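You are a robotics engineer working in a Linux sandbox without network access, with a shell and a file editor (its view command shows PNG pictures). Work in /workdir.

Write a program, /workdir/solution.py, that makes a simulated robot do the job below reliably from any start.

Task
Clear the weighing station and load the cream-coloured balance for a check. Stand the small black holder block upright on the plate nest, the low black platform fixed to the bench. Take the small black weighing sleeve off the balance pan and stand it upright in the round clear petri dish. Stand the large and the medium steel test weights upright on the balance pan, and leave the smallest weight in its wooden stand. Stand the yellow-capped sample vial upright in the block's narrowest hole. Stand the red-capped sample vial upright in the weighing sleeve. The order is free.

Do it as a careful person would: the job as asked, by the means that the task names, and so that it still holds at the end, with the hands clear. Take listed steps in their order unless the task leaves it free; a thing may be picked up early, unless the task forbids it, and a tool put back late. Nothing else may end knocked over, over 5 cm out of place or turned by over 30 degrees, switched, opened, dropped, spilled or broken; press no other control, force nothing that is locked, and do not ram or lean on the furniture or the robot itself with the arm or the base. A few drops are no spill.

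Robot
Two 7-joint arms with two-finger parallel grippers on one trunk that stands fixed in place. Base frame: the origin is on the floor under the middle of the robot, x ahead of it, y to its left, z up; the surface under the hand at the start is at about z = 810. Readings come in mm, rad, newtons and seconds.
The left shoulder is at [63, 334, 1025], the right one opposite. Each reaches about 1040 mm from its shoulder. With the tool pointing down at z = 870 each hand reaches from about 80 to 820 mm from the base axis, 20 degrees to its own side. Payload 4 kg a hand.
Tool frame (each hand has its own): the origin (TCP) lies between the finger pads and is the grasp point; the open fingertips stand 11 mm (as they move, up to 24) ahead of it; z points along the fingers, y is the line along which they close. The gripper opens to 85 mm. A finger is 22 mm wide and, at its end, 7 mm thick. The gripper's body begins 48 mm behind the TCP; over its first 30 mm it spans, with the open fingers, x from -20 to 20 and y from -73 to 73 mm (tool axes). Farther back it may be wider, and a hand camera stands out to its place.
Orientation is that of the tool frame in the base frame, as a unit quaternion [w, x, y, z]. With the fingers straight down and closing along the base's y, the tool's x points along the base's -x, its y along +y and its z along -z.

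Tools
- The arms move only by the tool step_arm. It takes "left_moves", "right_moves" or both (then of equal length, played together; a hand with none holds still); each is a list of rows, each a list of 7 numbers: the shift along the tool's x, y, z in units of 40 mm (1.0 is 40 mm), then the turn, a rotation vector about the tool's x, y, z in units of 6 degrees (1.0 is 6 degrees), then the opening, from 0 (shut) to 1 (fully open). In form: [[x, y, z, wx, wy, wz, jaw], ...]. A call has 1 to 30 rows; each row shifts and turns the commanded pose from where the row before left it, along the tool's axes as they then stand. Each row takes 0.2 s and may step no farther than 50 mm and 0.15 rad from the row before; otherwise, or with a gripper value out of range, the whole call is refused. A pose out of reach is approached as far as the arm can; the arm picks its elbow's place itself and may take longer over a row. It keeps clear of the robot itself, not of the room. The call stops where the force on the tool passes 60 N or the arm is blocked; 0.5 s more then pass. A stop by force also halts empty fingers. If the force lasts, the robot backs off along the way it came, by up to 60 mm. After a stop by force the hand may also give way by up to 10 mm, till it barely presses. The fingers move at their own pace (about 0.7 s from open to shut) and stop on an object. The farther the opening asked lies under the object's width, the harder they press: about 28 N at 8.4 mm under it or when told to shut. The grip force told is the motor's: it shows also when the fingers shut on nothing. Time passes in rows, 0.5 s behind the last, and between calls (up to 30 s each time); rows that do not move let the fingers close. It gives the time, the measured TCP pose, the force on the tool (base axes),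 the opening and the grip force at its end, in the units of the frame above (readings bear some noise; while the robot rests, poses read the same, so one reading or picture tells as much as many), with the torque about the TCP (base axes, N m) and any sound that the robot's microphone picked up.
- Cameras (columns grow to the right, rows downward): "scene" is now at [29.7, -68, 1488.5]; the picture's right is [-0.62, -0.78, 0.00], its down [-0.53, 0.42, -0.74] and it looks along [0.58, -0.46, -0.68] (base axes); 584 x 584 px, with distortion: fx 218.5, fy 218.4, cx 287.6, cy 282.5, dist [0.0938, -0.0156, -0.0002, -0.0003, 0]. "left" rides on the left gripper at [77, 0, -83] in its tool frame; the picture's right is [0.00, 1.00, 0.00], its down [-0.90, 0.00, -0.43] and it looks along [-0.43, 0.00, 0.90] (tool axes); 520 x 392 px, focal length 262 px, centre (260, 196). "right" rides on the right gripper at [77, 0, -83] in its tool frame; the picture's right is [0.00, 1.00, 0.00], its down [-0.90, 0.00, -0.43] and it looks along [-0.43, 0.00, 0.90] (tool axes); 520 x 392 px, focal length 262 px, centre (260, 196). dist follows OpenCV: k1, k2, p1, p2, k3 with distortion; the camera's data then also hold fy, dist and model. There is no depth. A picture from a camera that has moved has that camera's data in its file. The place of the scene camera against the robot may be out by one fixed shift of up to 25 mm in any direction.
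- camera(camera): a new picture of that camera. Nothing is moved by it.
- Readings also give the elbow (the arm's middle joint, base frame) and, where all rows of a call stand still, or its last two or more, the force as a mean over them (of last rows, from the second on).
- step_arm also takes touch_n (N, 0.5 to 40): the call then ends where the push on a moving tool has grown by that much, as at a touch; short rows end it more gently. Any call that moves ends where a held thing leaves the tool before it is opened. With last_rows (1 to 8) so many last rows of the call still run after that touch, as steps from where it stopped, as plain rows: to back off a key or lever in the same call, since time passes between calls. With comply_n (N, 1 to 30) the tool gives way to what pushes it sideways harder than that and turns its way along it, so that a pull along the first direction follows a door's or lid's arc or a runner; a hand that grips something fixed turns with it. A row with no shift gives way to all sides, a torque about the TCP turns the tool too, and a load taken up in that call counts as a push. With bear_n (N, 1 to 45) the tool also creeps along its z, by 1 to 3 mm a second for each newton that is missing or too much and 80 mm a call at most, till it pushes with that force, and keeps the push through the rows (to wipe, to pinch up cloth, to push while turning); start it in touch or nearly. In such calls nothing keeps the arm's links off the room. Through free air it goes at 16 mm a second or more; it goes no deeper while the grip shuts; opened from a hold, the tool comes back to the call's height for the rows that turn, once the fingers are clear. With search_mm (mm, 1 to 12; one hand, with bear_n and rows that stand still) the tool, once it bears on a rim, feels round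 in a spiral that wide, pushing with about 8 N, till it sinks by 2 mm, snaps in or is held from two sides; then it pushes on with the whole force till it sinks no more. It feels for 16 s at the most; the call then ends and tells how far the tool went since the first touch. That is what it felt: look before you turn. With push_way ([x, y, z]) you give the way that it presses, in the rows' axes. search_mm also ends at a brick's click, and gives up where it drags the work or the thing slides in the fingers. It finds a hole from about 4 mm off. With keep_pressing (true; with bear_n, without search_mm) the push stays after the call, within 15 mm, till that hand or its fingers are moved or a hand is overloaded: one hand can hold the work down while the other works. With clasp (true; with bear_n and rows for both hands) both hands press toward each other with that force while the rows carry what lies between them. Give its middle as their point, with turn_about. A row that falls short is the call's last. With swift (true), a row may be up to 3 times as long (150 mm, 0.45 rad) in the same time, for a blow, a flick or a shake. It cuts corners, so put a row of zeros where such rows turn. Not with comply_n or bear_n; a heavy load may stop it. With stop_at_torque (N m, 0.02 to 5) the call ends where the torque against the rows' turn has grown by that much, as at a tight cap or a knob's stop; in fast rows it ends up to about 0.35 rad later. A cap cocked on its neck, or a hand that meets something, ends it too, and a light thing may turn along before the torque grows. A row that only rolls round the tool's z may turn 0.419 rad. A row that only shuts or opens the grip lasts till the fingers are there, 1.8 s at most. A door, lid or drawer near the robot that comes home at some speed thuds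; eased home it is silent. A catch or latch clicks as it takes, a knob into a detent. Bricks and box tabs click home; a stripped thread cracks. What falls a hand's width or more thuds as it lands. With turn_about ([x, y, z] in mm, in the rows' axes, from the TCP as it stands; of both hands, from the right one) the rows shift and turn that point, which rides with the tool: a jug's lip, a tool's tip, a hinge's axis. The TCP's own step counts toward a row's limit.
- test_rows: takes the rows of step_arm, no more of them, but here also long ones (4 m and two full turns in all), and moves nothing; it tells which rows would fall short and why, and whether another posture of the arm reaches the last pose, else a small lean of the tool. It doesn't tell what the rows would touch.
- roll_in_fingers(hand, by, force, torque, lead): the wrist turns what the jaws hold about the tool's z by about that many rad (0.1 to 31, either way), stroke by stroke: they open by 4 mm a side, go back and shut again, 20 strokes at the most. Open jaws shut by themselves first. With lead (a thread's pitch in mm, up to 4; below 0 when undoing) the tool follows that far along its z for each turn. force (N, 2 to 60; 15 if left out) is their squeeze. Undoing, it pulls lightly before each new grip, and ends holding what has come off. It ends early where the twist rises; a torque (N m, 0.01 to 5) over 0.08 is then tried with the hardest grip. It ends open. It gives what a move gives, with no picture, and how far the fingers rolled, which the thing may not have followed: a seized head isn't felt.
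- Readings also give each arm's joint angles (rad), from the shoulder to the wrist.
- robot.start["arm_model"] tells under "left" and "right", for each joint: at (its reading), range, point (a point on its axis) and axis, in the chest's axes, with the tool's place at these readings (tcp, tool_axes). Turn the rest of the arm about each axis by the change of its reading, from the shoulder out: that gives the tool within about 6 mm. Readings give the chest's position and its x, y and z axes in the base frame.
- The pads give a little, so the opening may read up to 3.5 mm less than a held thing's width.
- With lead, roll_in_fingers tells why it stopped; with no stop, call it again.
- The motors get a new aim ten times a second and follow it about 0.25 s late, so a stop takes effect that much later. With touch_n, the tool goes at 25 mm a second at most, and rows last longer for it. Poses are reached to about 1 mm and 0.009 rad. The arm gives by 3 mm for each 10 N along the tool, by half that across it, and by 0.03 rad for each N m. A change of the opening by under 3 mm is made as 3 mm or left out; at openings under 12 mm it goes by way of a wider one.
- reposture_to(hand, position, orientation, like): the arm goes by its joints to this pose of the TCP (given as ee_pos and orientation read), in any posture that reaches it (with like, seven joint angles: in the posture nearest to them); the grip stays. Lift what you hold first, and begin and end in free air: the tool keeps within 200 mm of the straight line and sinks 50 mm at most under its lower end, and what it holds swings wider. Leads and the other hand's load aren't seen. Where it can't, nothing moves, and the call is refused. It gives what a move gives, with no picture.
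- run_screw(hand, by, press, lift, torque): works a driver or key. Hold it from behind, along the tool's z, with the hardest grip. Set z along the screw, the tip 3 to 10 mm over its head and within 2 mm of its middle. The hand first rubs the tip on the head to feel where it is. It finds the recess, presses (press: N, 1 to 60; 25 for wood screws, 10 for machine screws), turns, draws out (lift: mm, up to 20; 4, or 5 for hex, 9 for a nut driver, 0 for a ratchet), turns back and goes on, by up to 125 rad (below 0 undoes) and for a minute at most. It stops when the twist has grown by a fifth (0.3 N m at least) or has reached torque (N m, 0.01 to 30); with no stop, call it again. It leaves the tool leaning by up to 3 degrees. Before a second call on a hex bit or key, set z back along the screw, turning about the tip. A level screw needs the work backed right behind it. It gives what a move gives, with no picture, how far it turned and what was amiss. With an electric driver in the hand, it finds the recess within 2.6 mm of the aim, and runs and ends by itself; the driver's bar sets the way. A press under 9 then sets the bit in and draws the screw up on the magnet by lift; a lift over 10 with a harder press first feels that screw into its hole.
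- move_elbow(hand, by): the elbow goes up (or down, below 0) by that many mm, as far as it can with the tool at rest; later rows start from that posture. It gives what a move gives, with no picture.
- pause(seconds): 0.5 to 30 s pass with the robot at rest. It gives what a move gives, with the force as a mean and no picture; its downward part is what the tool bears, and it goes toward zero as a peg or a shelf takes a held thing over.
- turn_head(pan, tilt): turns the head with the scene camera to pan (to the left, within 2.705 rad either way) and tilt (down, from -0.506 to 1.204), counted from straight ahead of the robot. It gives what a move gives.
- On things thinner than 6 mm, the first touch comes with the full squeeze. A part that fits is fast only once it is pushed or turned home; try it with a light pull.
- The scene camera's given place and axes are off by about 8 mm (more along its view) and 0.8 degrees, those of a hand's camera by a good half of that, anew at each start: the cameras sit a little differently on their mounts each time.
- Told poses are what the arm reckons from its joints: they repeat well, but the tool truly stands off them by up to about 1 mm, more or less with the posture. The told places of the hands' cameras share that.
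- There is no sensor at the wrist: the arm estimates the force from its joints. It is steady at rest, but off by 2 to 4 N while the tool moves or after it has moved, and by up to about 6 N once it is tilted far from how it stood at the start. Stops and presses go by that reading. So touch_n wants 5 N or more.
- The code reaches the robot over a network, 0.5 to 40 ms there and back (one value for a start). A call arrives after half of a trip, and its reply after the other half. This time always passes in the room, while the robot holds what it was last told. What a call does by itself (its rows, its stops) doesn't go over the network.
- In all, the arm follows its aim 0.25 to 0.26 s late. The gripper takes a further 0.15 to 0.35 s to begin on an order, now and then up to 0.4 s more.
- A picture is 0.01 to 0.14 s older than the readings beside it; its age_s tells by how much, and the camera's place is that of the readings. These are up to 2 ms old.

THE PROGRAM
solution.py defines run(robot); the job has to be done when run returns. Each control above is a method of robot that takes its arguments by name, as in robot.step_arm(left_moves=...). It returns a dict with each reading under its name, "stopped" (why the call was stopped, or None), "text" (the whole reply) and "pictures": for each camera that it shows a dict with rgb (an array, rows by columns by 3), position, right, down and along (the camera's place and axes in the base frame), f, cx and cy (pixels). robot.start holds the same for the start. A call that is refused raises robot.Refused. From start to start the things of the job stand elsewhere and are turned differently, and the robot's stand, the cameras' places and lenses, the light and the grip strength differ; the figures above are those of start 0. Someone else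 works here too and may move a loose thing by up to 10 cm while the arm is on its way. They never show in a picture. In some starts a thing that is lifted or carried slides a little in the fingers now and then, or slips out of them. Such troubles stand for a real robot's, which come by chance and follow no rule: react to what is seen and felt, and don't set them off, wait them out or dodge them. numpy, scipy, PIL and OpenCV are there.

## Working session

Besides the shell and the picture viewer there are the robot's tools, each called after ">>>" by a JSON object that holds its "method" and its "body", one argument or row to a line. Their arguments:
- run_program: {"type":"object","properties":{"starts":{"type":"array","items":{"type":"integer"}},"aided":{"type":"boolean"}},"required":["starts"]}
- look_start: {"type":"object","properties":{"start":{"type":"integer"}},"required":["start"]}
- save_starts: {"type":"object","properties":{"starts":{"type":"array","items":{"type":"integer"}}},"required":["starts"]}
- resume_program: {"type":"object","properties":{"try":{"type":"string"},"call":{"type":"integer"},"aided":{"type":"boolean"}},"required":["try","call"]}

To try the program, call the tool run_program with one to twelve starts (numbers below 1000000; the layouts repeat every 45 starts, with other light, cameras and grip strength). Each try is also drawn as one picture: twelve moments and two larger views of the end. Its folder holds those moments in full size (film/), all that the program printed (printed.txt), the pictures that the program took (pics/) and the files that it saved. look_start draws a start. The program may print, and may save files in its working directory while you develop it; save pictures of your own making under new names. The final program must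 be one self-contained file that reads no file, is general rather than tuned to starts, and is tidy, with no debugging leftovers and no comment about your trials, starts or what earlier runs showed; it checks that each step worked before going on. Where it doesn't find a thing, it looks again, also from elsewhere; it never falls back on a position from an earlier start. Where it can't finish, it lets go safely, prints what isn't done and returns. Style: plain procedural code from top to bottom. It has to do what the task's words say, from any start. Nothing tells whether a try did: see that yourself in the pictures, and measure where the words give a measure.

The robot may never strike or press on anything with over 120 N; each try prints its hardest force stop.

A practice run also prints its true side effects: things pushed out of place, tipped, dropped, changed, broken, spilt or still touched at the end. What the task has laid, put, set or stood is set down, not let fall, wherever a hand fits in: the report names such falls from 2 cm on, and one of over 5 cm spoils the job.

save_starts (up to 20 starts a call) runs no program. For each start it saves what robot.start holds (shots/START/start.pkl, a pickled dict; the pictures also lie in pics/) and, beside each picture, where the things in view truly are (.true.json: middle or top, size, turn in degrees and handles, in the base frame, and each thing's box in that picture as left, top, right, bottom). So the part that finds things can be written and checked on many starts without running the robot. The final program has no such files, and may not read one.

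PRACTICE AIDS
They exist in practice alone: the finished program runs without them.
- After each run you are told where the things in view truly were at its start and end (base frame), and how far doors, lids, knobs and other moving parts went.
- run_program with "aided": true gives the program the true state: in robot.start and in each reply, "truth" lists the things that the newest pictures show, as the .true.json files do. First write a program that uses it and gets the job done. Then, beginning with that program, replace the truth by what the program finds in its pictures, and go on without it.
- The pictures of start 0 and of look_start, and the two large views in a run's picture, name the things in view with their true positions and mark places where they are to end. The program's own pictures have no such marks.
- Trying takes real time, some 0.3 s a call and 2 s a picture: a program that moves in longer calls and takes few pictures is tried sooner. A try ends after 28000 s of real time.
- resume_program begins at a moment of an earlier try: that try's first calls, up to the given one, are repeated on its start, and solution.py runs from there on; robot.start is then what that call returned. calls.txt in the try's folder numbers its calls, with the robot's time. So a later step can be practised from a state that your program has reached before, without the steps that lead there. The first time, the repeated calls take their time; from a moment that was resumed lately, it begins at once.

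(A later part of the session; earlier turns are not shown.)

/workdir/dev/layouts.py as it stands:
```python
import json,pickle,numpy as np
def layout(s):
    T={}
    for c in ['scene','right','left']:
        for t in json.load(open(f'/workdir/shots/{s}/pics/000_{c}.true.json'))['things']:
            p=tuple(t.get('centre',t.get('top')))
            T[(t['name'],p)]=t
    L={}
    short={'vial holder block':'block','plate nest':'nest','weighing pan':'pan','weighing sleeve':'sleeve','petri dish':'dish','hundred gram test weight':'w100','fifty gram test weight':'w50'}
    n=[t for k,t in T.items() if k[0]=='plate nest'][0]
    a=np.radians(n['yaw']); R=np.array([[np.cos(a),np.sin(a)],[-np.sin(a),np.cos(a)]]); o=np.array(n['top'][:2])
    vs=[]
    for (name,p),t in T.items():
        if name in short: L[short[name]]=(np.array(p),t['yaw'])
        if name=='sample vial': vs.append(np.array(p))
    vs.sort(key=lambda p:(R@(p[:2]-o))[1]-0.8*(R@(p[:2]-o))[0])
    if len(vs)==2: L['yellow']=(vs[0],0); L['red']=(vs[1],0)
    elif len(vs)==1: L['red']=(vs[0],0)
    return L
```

```bash
cd /workdir; cat dev/aid.py; cat dev/offplan.py; cat dev/lg; cat dev/mont.py; ls runs; ls runs/008_start1; ls /tmp/*.py 2>/dev/null | head -50
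```

```text
NAMES = {"vial holder block": "block", "weighing sleeve": "sleeve", "petri dish": "dish", "hundred gram test weight": "large weight", "fifty gram test weight": "medium weight"}
def truth_of(view):
    out = {}
    for t in view["truth"] or []:
        n = NAMES.get(t["name"])
        if t["name"] == "sample vial":
            c = np.array(t["centre"]); known = {k: state["things"][k]["at"] for k in ("red vial", "yellow vial") if k in state["things"]}
            b = to_bench(c)
            if b[1] < -185 and b[0] < -80: continue
            n = "yellow vial" if b[1] < 162 and (b[1] < 135 or b[0] > -70) else "red vial"
            if "red vial" in known and np.linalg.norm(known["red vial"][:2] - c[:2]) < 8: n = "red vial"
            if state["held"] and "vial" in state["held"] and np.linalg.norm(c - view["at"]) < 45: n = state["held"]
        if n:
            p = np.array(t.get("centre", t.get("top")), float)
            z = t["foot_top_z"][0] if "foot_top_z" in t else p[2] - (3 if n == "sleeve" else 4)
            out[n] = dict(at=np.r_[p[:2], z], turn=t["yaw"], tilt=t.get("tilt", 0))
    return out
def find_bench():
    for v in [dict(truth=state["robot"].start["truth"])] + state["views"]:
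        for t in v["truth"]:
            if t["name"] == "plate nest": state["bench"] = np.r_[t["top"][:2], t["yaw"]]
def refresh():
    for v in state["views"][-12:]:
        state["things"].update(truth_of(v))
    for n in list(state["things"]):
        if state["things"][n].get("tilt", 0) > 10: note("lying", n); del state["things"][n]
def locate(name, views, near):
    return truth_of(views[-1]).get(name)
import sys,time; sys.path.insert(0,'/workdir/dev')
from layouts import layout
exec(''.join(open('/workdir/src/'+f).read() for f in ['10_head.py','20_room.py','30_plan.py']))
np.set_printoptions(suppress=True,precision=1,linewidth=200)
NM={'block':'block','sleeve':'sleeve','w100':'large weight','w50':'medium weight','yellow':'yellow vial','red':'red vial','dish':'dish'}
def setup(s):
    L=layout(s); state.update(bench=np.r_[L['nest'][0][:2],L['nest'][1]],things={},failed=[])
    for k,n in NM.items():
        if k in L: state['things'][n]=dict(at=np.r_[L[k][0][:2],PAN_Z if k=='sleeve' else BENCH_Z],turn=L[k][1],lying=False)
    if 'dish' not in L: state['things']['dish']=dict(at=from_bench([250,50,810]),turn=0,lying=False)
    if 'sleeve' not in L: state['things']['sleeve']=dict(at=from_bench([*PAN,PAN_Z]),turn=0,lying=False)
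if __name__=='__main__':
  for s in eval(sys.argv[1]):
    setup(s); T=state['things']; out=[]; t0=time.time(); state['tries']={n:0 for n in SHAPES}
    for _ in range(12):
        n,p=next_carry()
        if n is None: break
        th=T.pop(n); load=(corners_of(n,th)-p['pick'][:3])@axes_of(*p['pick'][3:])
        r=route(p['hand'],shifted(p['pick'],15),shifted(p['place'],50),SHAPES[n]['width'],load)
        if p['cost']>2.5 or r is None: out.append(f"{n[:3]}:{p['hand'][0]}{p['pick'][4]:.0f}/{p['cost']:.1f}"+('' if p['final'] else 'R')+(' NOROUTE' if r is None else ''))
        T[n]=dict(at=p['target'],turn=th['turn']+p['place'][3]-p['pick'][3],lying=False)
    out+=['FAIL '+n for n in T if not in_place(n)]
    if out: print(s,int(state['bench'][2]),' '.join(out),'%.0fs'%(time.time()-t0),flush=True)
#!/bin/bash
# lg run from to : log lines between call numbers
awk -v a=$2 -v b=$3 '{ if ($1 ~ /^[0-9]+$/) n=$1; if (n>=a && n<=b) print }' $1/log.txt | grep -vE '^(left|right)_' | sed 's/q \[[^]]*\]//; s/stopped in row/STOP/; s/(\(right\|left\) hand): //; s/the force on the tool changed.*/touch/' | cut -c1-${4:-200}
import sys,pickle,numpy as np,cv2
def mont(ims,cols,out,scale=1,labels=None):
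    h=max(i.shape[0] for i in ims); w=max(i.shape[1] for i in ims)
    rows=-(-len(ims)//cols); W=np.zeros((rows*h,cols*w,3),np.uint8)
    for k,i in enumerate(ims):
        y,x=k//cols*h,k%cols*w; W[y:y+i.shape[0],x:x+i.shape[1]]=i
        if labels: cv2.putText(W,str(labels[k]),(x+3,y+14),0,0.5,(0,255,0),1)
    if scale!=1: W=cv2.resize(W,None,fx=scale,fy=scale,interpolation=cv2.INTER_CUBIC if scale>1 else cv2.INTER_AREA)
    cv2.imwrite(out,W[:,:,::-1])
if __name__=='__main__':
    L=pickle.load(open(sys.argv[1],'rb')); idx=eval(sys.argv[2]); g=float(sys.argv[5]) if len(sys.argv)>5 else 1
    mont([(255*(L[i]['rgb']/255.)**g).astype(np.uint8) for i in idx],int(sys.argv[3]),'/tmp/m.png',float(sys.argv[4]),list(idx))
004_start0
005_start0
006_start0
007_start0
008_start1
008_start11
008_start15
008_start23
008_start35
008_start6
009_start2
009_start42
009_start6
calls.txt
film
film.png
log.txt
pics
printed.txt
shots.pkl
solution.py
/tmp/a.py
/tmp/b.py
/tmp/c.py
/tmp/f2.py
/tmp/l.py
/tmp/r.py
/tmp/t.py
/tmp/t2.py
/tmp/tab.py
/tmp/tab2.py
/tmp/v.py
```

```bash
cd /workdir; cat /tmp/t2.py; echo ------; cat /tmp/tab2.py; echo; cat dev/data.py; cat runs/008_start1/printed.txt; sed -n 60,130p runs/008_start1/log.txt | cut -c1-220; python3 - <<'E'
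import sys; sys.path.insert(0,'/workdir/dev')
from layouts import layout
import numpy as np
def tb(p,L):
    a=np.radians(-L['nest'][1]); d=np.array(p[:2])-L['nest'][0][:2]
    return np.round([np.cos(a)*d[0]-np.sin(a)*d[1],np.sin(a)*d[0]+np.cos(a)*d[1]])
R={}
for s in range(45):
    L=layout(s)
    for k in L:
        R.setdefault(k,[]).append(tb(L[k][0],L))
for k,v in R.items(): v=np.array(v); print(k,len(v),v.min(0),v.max(0))
E
```

```text
exec(open('/workdir/dev/off.py').read())
rec=pickle.load(open('/tmp/rec.pkl','rb')); obs=[]; keys={}; mounts={}
for d in sorted({r[1] for r in rec}):
    V=setup(d)
    for h in SIDE: mounts[d,h]=state['mount'][h].copy()
    for r in rec:
        if r[1]!=d or r[0] not in('block','red vial','yellow vial') or r[5]<.35 or r[4]>45: continue
        v=V[r[2]]; t=truth_of(v)[r[0]]; top=t[:3]+np.array(r[6:9])+[0,0,SHAPES[r[0]]['height']]
        k=keys.setdefault((d,r[0],*t[:3]),len(keys)); obs.append((d,v['hand'],k,pixels(v,*camera_of(v),top),v['at'],v['axes'],r[3],t[:3]+[0,0,SHAPES[r[0]]['height']],r[0]=='block'))
mk={k:i for i,k in enumerate(sorted({o[:2] for o in obs}))}; n=len(keys); m=len(mk)
K=np.array([o[2] for o in obs]); MI=np.array([mk[o[:2]] for o in obs]); UV=np.array([o[3] for o in obs]); AT=np.array([o[4] for o in obs]); AX=np.array([o[5] for o in obs]); T=np.array([o[7] for o in obs]); DI=np.array([o[6] for o in obs]); B=np.array([o[8] for o in obs])
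M0=np.array([mounts[k] for k in mk])
def res(x,per):
    g=x[:6]; dz=x[6:8]; P=x[8:8+3*n].reshape(n,3); pm=x[8+3*n:].reshape(m,6); sh=(M0+g+per*pm)[MI]
    eye=AT+np.einsum('nij,nj->ni',AX,MOUNT_AT+sh[:,:3]@MOUNT_AXES.T); ax=AX@MOUNT_AXES@Rotation.from_rotvec(np.radians(sh[:,3:])).as_matrix()
    q=np.einsum('nij,ni->nj',ax,T+P[K]+np.outer(np.where(B,dz[0],dz[1]),[0,0,1])-eye); r=(np.array([260,196])+261.6*q[:,:2]/q[:,2:]-UV)*DI[:,None]/261.6
    return np.r_[r.ravel()/.4,P.ravel()/1,dz/.5,(pm/[.7,.7,1,.2,.2,.2]).ravel()]
for per in (0,1):
    s=least_squares(res,np.zeros(8+3*n+6*m),args=(per,),loss='soft_l1'); r=s.fun[:2*len(obs)].reshape(-1,2)*.4
    print(per,len(obs),'g',s.x[:8],'rms',np.median(abs(r),0)*1.48,'P',s.x[8:8+3*n].reshape(n,3).std(0))
    if per:
        for k,i in mk.items(): print(k,(MI==i).sum(),s.x[8+3*n:].reshape(m,6)[i],M0[i,3:])
------
import json,pickle,glob,os
import numpy as np, cv2
img=np.full((1000,1100,3),255,np.uint8)
def P(p): return (int(750-p[1]),int(650-p[0]))
col={'vial holder block':(0,0,0),'petri dish':(255,150,0),'hundred gram test weight':(120,120,120),'fifty gram test weight':(0,160,0),'sample vial':(0,0,255),'weighing sleeve':(255,0,255)}
other={}
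for s in range(45):
    T={}
    for c in ['scene','right','left']:
        for t in json.load(open(f'shots/{s}/pics/000_{c}.true.json'))['things']:
            p=tuple(t.get('centre',t.get('top')))
            T[(t['name'],p)]=t
    n=[t for k,t in T.items() if k[0]=='plate nest'][0]
    a=np.radians(n['yaw']); R=np.array([[np.cos(a),np.sin(a)],[-np.sin(a),np.cos(a)]]); o=np.array(n['top'][:2])
    for (name,p),t in T.items():
        q=R@(np.array(p[:2])-o)
        if name in col: cv2.circle(img,P(q),int(max(t['size'][:2])/2),col[name],1)
        elif name=='holder block narrow hole':
            b=[t for k,t in T.items() if k[0]=='vial holder block']
            if b:
                b=b[0]; d=np.array(p[:2])-b['centre'][:2]; ab=np.radians(b['yaw'])
                print(s,'hole in block',np.round(np.array([[np.cos(ab),np.sin(ab)],[-np.sin(ab),np.cos(ab)]])@d,1),b['size'],t['size'])
        else:
            other.setdefault((name,tuple(np.round(q/5)*5),p[2]),t)
            cv2.circle(img,P(q),3,(0,100,200),-1)
    print(s,'robot at',np.round(R@(-o)),n['yaw'])
    cv2.drawMarker(img,P(R@(-o)),(255,0,0))
for k,t in other.items(): print(k,t)
for x in range(-400,700,100): cv2.line(img,P((x,-400)),P((x,800)),(220,220,220)); cv2.putText(img,str(x),P((x,740)),0,0.4,(0,0,0))
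for y in range(-400,800,100): cv2.line(img,P((-400,y)),P((700,y)),(220,220,220)); cv2.putText(img,str(y),P((630,y)),0,0.4,(0,0,0))
cv2.imwrite('/tmp/map.png',img)

import pickle,glob,numpy as np,cv2,os
def load(d,img=True):
    D=pickle.load(open(d+'/shots.pkl','rb'))
    files=sorted((f for f in glob.glob(d+'/pics/*.png') if not os.path.basename(f).startswith('000_')),key=lambda f:int(os.path.basename(f).split('_')[0]))
    for i,s in enumerate(D['shots']):
        s['index']=i; s['run']=d; s['file']=files[i]
        if img: s['rgb']=np.ascontiguousarray(cv2.imread(s['file'])[:,:,::-1])
    return D
KEY={'block':'vial holder block','sleeve':'weighing sleeve','large weight':'hundred gram test weight','medium weight':'fifty gram test weight','red vial':'sample vial','yellow vial':'sample vial'}
def inhand(d):
    D=load(d,False); last=None; out=[]
    for s in D['shots']:
        if s['held']:
            c=[t for t in s['truth'] if t['name']==KEY[s['held']]]
            if not c: continue
            t=min(c,key=lambda t:np.linalg.norm(np.array(t.get('centre',t.get('top')))-s['at']))
            o=s['axes'].T@(np.array(t.get('centre',t.get('top')))-s['at'])
            if last is None or last[0]!=s['held']: last=(s['held'],o)
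            if np.linalg.norm(o-last[1])>1.9 or t.get('tilt',0)>1: out.append((s['index'],s['held'],np.round(o-last[1],1).tolist(),t.get('tilt')))
        else: last=None
    return out
if __name__=='__main__':
    import sys
    for d in sys.argv[1:]: print(d,inhand(d)[:12])
left to do []
real 310 s, cpu 7 s, 115 pictures
84 step r 4 t95.0 [822.7,-40.1,909.3] F [-0.6,0.2,-3.2] gap 85.1 0.0 q [0.8,1.0,0.8,1.1,-0.4,0.5,-0.4]  
86 step r 2 t96.0 [802.2,-38.5,938.7] F [0.1,0.9,-4.8] gap 85.1 0.0 q [0.9,1.0,0.8,1.2,-0.4,0.5,-0.4]  
88 step r 13 t99.4 [349.4,34.6,1023.1] F [-1.0,0.0,-1.2] gap 85.1 0.0 q [1.2,0.1,0.3,1.9,-0.1,0.7,0.1]  
90 step r 5 t101.1 [479.8,-51.4,1022.5] F [-2.0,1.0,-1.9] gap 85.1 0.2 q [1.0,0.2,0.5,1.8,-0.2,0.8,0.2]  
92 step r 5 t102.7 [579.1,-184.1,1023.4] F [-1.4,0.0,-1.8] gap 85.1 0.1 q [0.7,0.3,0.6,1.7,-0.3,0.8,0.3]  
94 step r 6 t104.5 [746.0,-299.2,1022.5] F [-1.3,0.7,-1.4] gap 85.1 0.0 q [0.3,0.7,0.6,1.1,-0.5,1.1,0.3]  
96 step r 4 t105.9 [869.3,-237.4,1003.9] F [-0.8,0.5,-4.0] gap 85.1 0.0 q [0.3,0.9,0.5,0.9,-0.6,0.8,0.3]  
98 step r 4 t107.3 [916.7,-106.7,972.0] F [-0.2,1.0,-2.7] gap 85.1 0.0 q [0.4,1.0,0.3,1.0,-0.7,0.3,0.5]  
100 step r 5 t109.1 [837.5,40.7,988.3] F [-0.1,1.3,-2.8] gap 85.1 0.1 q [0.6,0.9,0.4,0.9,-0.6,0.6,0.3]  
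102 step r 5 t110.7 [747.6,-76.7,1015.4] F [0.4,2.4,-2.4] gap 85.1 0.0 q [0.6,0.7,0.5,1.1,-0.5,0.9,0.3]  
104 step r 5 t112.3 [635.8,49.0,1022.6] F [0.8,0.5,-2.6] gap 85.1 0.0 q [0.8,0.7,0.5,1.1,-0.4,1.1,0.2]  
106 step r 5 t114.6 [699.6,167.8,986.8] F [0.0,1.6,-2.9] gap 85.1 0.1 q [1.1,0.9,0.7,1.1,-0.4,0.5,-0.2]  
108 step r 5 t116.2 [582.0,230.4,1003.3] F [-1.3,-0.2,-1.5] gap 85.1 0.0 q [1.0,0.7,0.4,1.2,-0.4,0.7,0.3]  
110 step r 4 t118.3 [450.7,191.5,1022.8] F [-0.9,0.6,-1.9] gap 85.1 0.0 q [1.1,0.6,0.4,1.2,-0.3,1.0,0.2]  
112 step r 4 t120.3 [450.6,191.6,1022.4] F [-1.2,0.3,-1.8] gap 33.6 0.1 q [1.1,0.6,0.4,1.2,-0.3,1.0,0.2]  
## t120 p48 pick sleeve right [824.4,38.0,841.6,-0.0,46.0] [902.9,-160.0,845.6,-20.0,46.0] 0.57 True
113 step r 11 t123.8 [779.1,38.4,942.3] F [-0.6,-0.2,-1.9] gap 33.6 0.0 q [1.0,1.0,0.9,1.1,-0.4,0.5,-0.4]  
114 move r 0 t126.4 [778.9,38.6,942.8] F [0.8,0.6,-4.6] gap 33.6 0.0 q [0.8,0.9,0.3,1.1,0.4,0.5,-0.9]  
115 step r 1 t127.1 [780.0,38.1,914.7] F [-1.0,1.9,-2.7] gap 33.6 0.0 q [0.8,1.0,0.4,1.1,0.4,0.5,-1.0]  
117 step r 2 t128.0 [823.7,37.6,863.5] F [-0.5,0.3,-1.8] gap 33.6 0.1 q [0.7,1.1,0.3,0.9,0.4,0.5,-0.9]  
119 step r 1 t128.7 [824.2,37.9,865.8] F [-1.2,1.1,-2.8] gap 33.6 0.1 q [0.7,1.1,0.3,1.0,0.4,0.5,-0.9]  
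121 step r 4 t130.2 [823.9,38.3,842.2] F [-1.1,0.1,-2.5] gap 33.6 0.0 q [0.7,1.1,0.4,1.0,0.4,0.4,-1.0]  
123 step r 4 t132.1 [824.0,38.3,842.5] F [-0.9,-0.2,-1.6] gap 19.6 31.6 q [0.7,1.1,0.4,1.0,0.4,0.4,-1.0]  
125 step r 2 t133.1 [824.7,38.1,855.8] F [0.6,0.3,-4.6] gap 19.6 31.1 q [0.7,1.1,0.4,1.0,0.4,0.5,-1.0]  
127 step r 2 t134.0 [824.4,38.0,909.7] F [-0.6,-1.4,-4.4] gap 19.6 32.2 q [0.7,1.0,0.3,0.9,0.4,0.6,-0.9]  
129 step r 6 t135.7 [861.0,-144.0,910.1] F [0.1,0.7,-1.5] gap 19.6 31.8 q [0.6,1.0,0.4,1.0,0.4,0.6,-1.0]  
131 step r 1 t136.4 [860.3,-144.7,896.7] F [-0.1,-0.3,-3.2] gap 19.6 31.7 q [0.6,1.1,0.4,1.0,0.4,0.6,-1.1]  
133 step r 2 t137.4 [904.0,-159.9,866.0] F [-0.6,0.2,-2.5] gap 19.6 31.5 q [0.5,1.2,0.4,0.8,0.3,0.6,-1.0]  
135 step r 5 t139.7 [902.2,-159.9,851.0] F [0.0,0.0,-4.4] gap 19.6 31.7 q [0.5,1.2,0.4,0.8,0.3,0.6,-1.0]  
136 step r 9 t142.0 [903.4,-160.7,846.2] F [-0.2,-1.0,0.1] gap 19.6 31.9 q [0.5,1.2,0.4,0.8,0.3,0.6,-1.0]  
138 step r 4 t143.9 [903.3,-160.7,843.9] F [0.4,-1.2,-4.7] gap 33.6 0.2 q [0.5,1.2,0.4,0.8,0.3,0.6,-1.0]  
139 step r 3 t145.0 [903.5,-160.9,868.7] F [-0.7,0.3,-2.7] gap 33.6 0.1 q [0.5,1.2,0.4,0.8,0.3,0.6,-1.0]  
141 step l 4 t147.4 [169.6,736.6,1229.5] F [-0.2,-0.5,-0.1] gap 36.4 0.1 q [-1.5,0.0,-0.2,1.3,-0.0,1.5,0.0]  
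## t147 p60 pick large weight left [417.0,-63.1,844.3,-80.0,30.0] [678.6,315.6,902.3,-10.0,30.0] 0.11 True
142 step r 2 t148.4 [903.2,-161.4,922.3] F [0.7,0.6,-3.4] gap 33.6 0.0 q [0.5,1.1,0.3,0.7,0.3,0.7,-0.9]  
143 step r 15 t152.7 [472.4,-248.6,1230.3] F [-1.7,1.8,-2.7] gap 33.6 0.2 q [0.2,0.0,-0.0,1.3,-0.0,1.5,0.0]  
144 step r 7 t155.3 [416.5,-551.0,1229.7] F [-1.0,-0.6,-1.6] gap 33.6 0.1 q [-0.2,0.0,0.4,1.3,-0.0,1.5,0.0]  
145 step r 7 t157.4 [167.7,-735.9,1229.7] F [-1.1,0.9,-2.3] gap 33.6 0.0 q [-0.6,0.0,0.8,1.3,-0.0,1.5,0.0]  
146 step l 10 t160.6 [465.0,439.2,1229.7] F [-1.7,0.1,-0.5] gap 36.4 0.0 q [-0.9,0.1,-0.7,1.3,0.0,1.5,-0.0]  
147 step l 10 t163.7 [357.1,33.3,1229.2] F [-2.2,-0.6,0.5] gap 36.4 0.1 q [-0.4,0.2,-1.4,1.3,0.3,1.5,-0.2]  
148 step l 9 t166.8 [409.4,-19.6,931.1] F [-1.5,-0.6,-0.9] gap 36.4 0.0 q [-0.2,0.7,-1.2,1.9,0.7,0.5,0.1]  
149 move l 0 t170.0 [409.3,-19.4,930.5] F [-1.4,-1.6,1.0] gap 36.4 0.1 q [0.2,0.4,-0.4,2.0,-0.5,0.5,1.2]  
151 step l 2 t170.9 [416.9,-63.1,885.3] F [0.3,-1.7,2.7] gap 36.4 0.1 q [0.4,0.5,-0.4,1.9,-0.5,0.4,1.2]  
153 step l 1 t171.6 [416.8,-63.1,885.3] F [0.3,-1.5,1.3] gap 36.4 0.0 q [0.4,0.5,-0.4,1.9,-0.5,0.4,1.2]  
155 step l 5 t173.1 [417.4,-62.9,844.3] F [-2.3,-0.5,-0.1] gap 36.4 0.0 q [0.3,0.6,-0.4,2.0,-0.5,0.2,1.2]  
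157 step l 4 t174.9 [417.4,-62.9,844.5] F [-2.3,-0.1,-0.1] gap 22.1 31.7 q [0.3,0.6,-0.4,2.0,-0.5,0.2,1.2]  
159 step l 2 t175.9 [417.0,-63.0,859.5] F [-1.6,-0.6,-1.9] gap 22.1 31.6 q [0.3,0.6,-0.4,1.9,-0.5,0.3,1.2]  
161 step l 1 t176.8 [416.6,-63.4,888.6] F [-0.6,-0.5,-1.8] gap 22.1 31.7 q [0.3,0.5,-0.4,1.9,-0.5,0.4,1.2]  
163 step l 6 t179.3 [553.8,66.3,985.1] F [-1.9,-1.1,-2.6] gap 22.1 32.0 q [0.1,0.5,-0.3,1.6,-0.4,0.8,1.2]  
165 step l 9 t181.7 [632.6,324.8,953.4] F [-0.7,-1.7,-1.7] gap 22.1 31.9 q [0.1,0.4,0.2,1.8,-0.4,0.4,0.6]  
167 step l 2 t183.3 [678.8,316.6,924.3] F [-1.8,-0.4,-0.2] gap 22.1 32.0 q [0.1,0.5,0.1,1.7,-0.4,0.4,0.6]  
169 step l 5 t184.8 [678.3,315.0,906.1] F [-1.8,-1.2,0.7] gap 22.1 31.7 q [0.0,0.6,0.1,1.7,-0.4,0.4,0.6]  
170 step l 7 t187.0 [679.2,316.4,902.3] F [-3.0,-1.0,-0.5] gap 22.1 31.9 q [0.1,0.6,0.1,1.7,-0.5,0.4,0.6]  
172 step l 4 t188.7 [678.9,315.5,902.3] F [-2.3,-2.1,0.7] gap 36.1 0.0 q [0.1,0.6,0.1,1.7,-0.5,0.4,0.6]  
173 step l 4 t190.7 [678.7,315.6,942.6] F [-2.9,0.1,-0.6] gap 36.1 0.0 q [0.1,0.5,0.2,1.7,-0.4,0.5,0.6]  
175 step l 4 t192.2 [679.4,315.4,941.9] F [-1.3,-2.1,1.9] gap 31.9 0.1 q [0.1,0.5,0.2,1.7,-0.4,0.5,0.6]  
## t192 p72 pick medium weight left [550.0,45.3,842.3,10.0,20.0] [642.2,304.7,900.3,0.0,20.0] 0.27 True
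176 step l 2 t193.2 [678.9,315.2,983.8] F [-2.7,0.3,1.7] gap 31.9 0.0 q [0.1,0.5,0.2,1.6,-0.4,0.6,0.5]  
177 step l 10 t195.7 [506.2,37.7,983.6] F [-0.8,-0.2,-0.9] gap 31.9 0.1 q [1.2,0.5,0.6,1.6,-0.0,0.9,-0.8]  
178 step l 2 t196.6 [506.0,37.5,921.4] F [-3.2,0.5,1.5] gap 31.9 0.0 q [1.1,0.6,0.6,1.7,-0.1,0.7,-0.8]  
180 step l 2 t197.6 [549.7,44.7,876.2] F [-1.8,-0.5,-0.1] gap 31.9 0.0 q [1.0,0.7,0.5,1.6,-0.1,0.7,-0.7]  
182 step l 1 t198.3 [549.5,45.0,876.7] F [-2.8,-0.8,1.7] gap 31.9 0.1 q [1.0,0.7,0.5,1.6,-0.1,0.7,-0.7]  
184 step l 4 t199.6 [550.3,45.4,841.6] F [-1.1,-0.7,0.9] gap 31.9 0.0 q [1.0,0.7,0.5,1.7,-0.1,0.6,-0.7]  
186 step l 4 t201.5 [550.5,45.6,841.7] F [-1.5,-1.7,1.9] gap 17.9 31.9 q [1.0,0.7,0.5,1.7,-0.1,0.6,-0.7]  
188 step l 2 t202.6 [549.5,45.6,857.7] F [-2.9,-0.7,-2.0] gap 17.9 31.7 q [1.0,0.7,0.5,1.7,-0.1,0.6,-0.7]  
190 step l 1 t203.5 [549.8,45.5,887.5] F [-2.1,0.0,0.6] gap 17.9 32.0 q [1.0,0.6,0.5,1.6,-0.1,0.7,-0.7]  
192 step l 6 t205.2 [588.0,100.6,983.0] F [-0.7,-2.2,-1.5] gap 17.9 31.8 q [0.5,0.5,0.2,1.5,-0.2,0.8,0.2]  
194 step l 6 t207.7 [596.4,304.1,951.1] F [-2.3,-1.0,0.3] gap 17.9 32.1 q [0.3,0.4,0.4,1.7,-0.2,0.7,0.1]  
196 step l 2 t208.7 [642.6,305.7,922.4] F [1.2,-1.5,-0.5] gap 17.9 31.7 q [0.3,0.5,0.3,1.6,-0.3,0.7,0.2]  
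198 step l 5 t210.3 [641.8,304.3,904.4] F [0.1,-1.9,0.0] gap 17.9 32.0 q [0.2,0.6,0.3,1.7,-0.3,0.6,0.2]  
199 step l 7 t212.2 [641.7,304.2,899.2] F [-2.2,-0.8,0.4] gap 17.9 31.4 q [0.3,0.6,0.3,1.7,-0.3,0.6,0.2]  
block 45 [-32.  65.] [425. 412.]
nest 45 [0. 0.] [0. 0.]
sleeve 45 [265. 441.] [326. 483.]
dish 43 [  59. -100.] [399. 159.]
w100 43 [-159.   81.] [134. 539.]
pan 45 [295. 462.] [296. 463.]
w50 45 [-146.  203.] [133. 564.]
yellow 43 [-109. -238.] [348. 159.]
red 45 [-140.  149.] [222. 572.]
```

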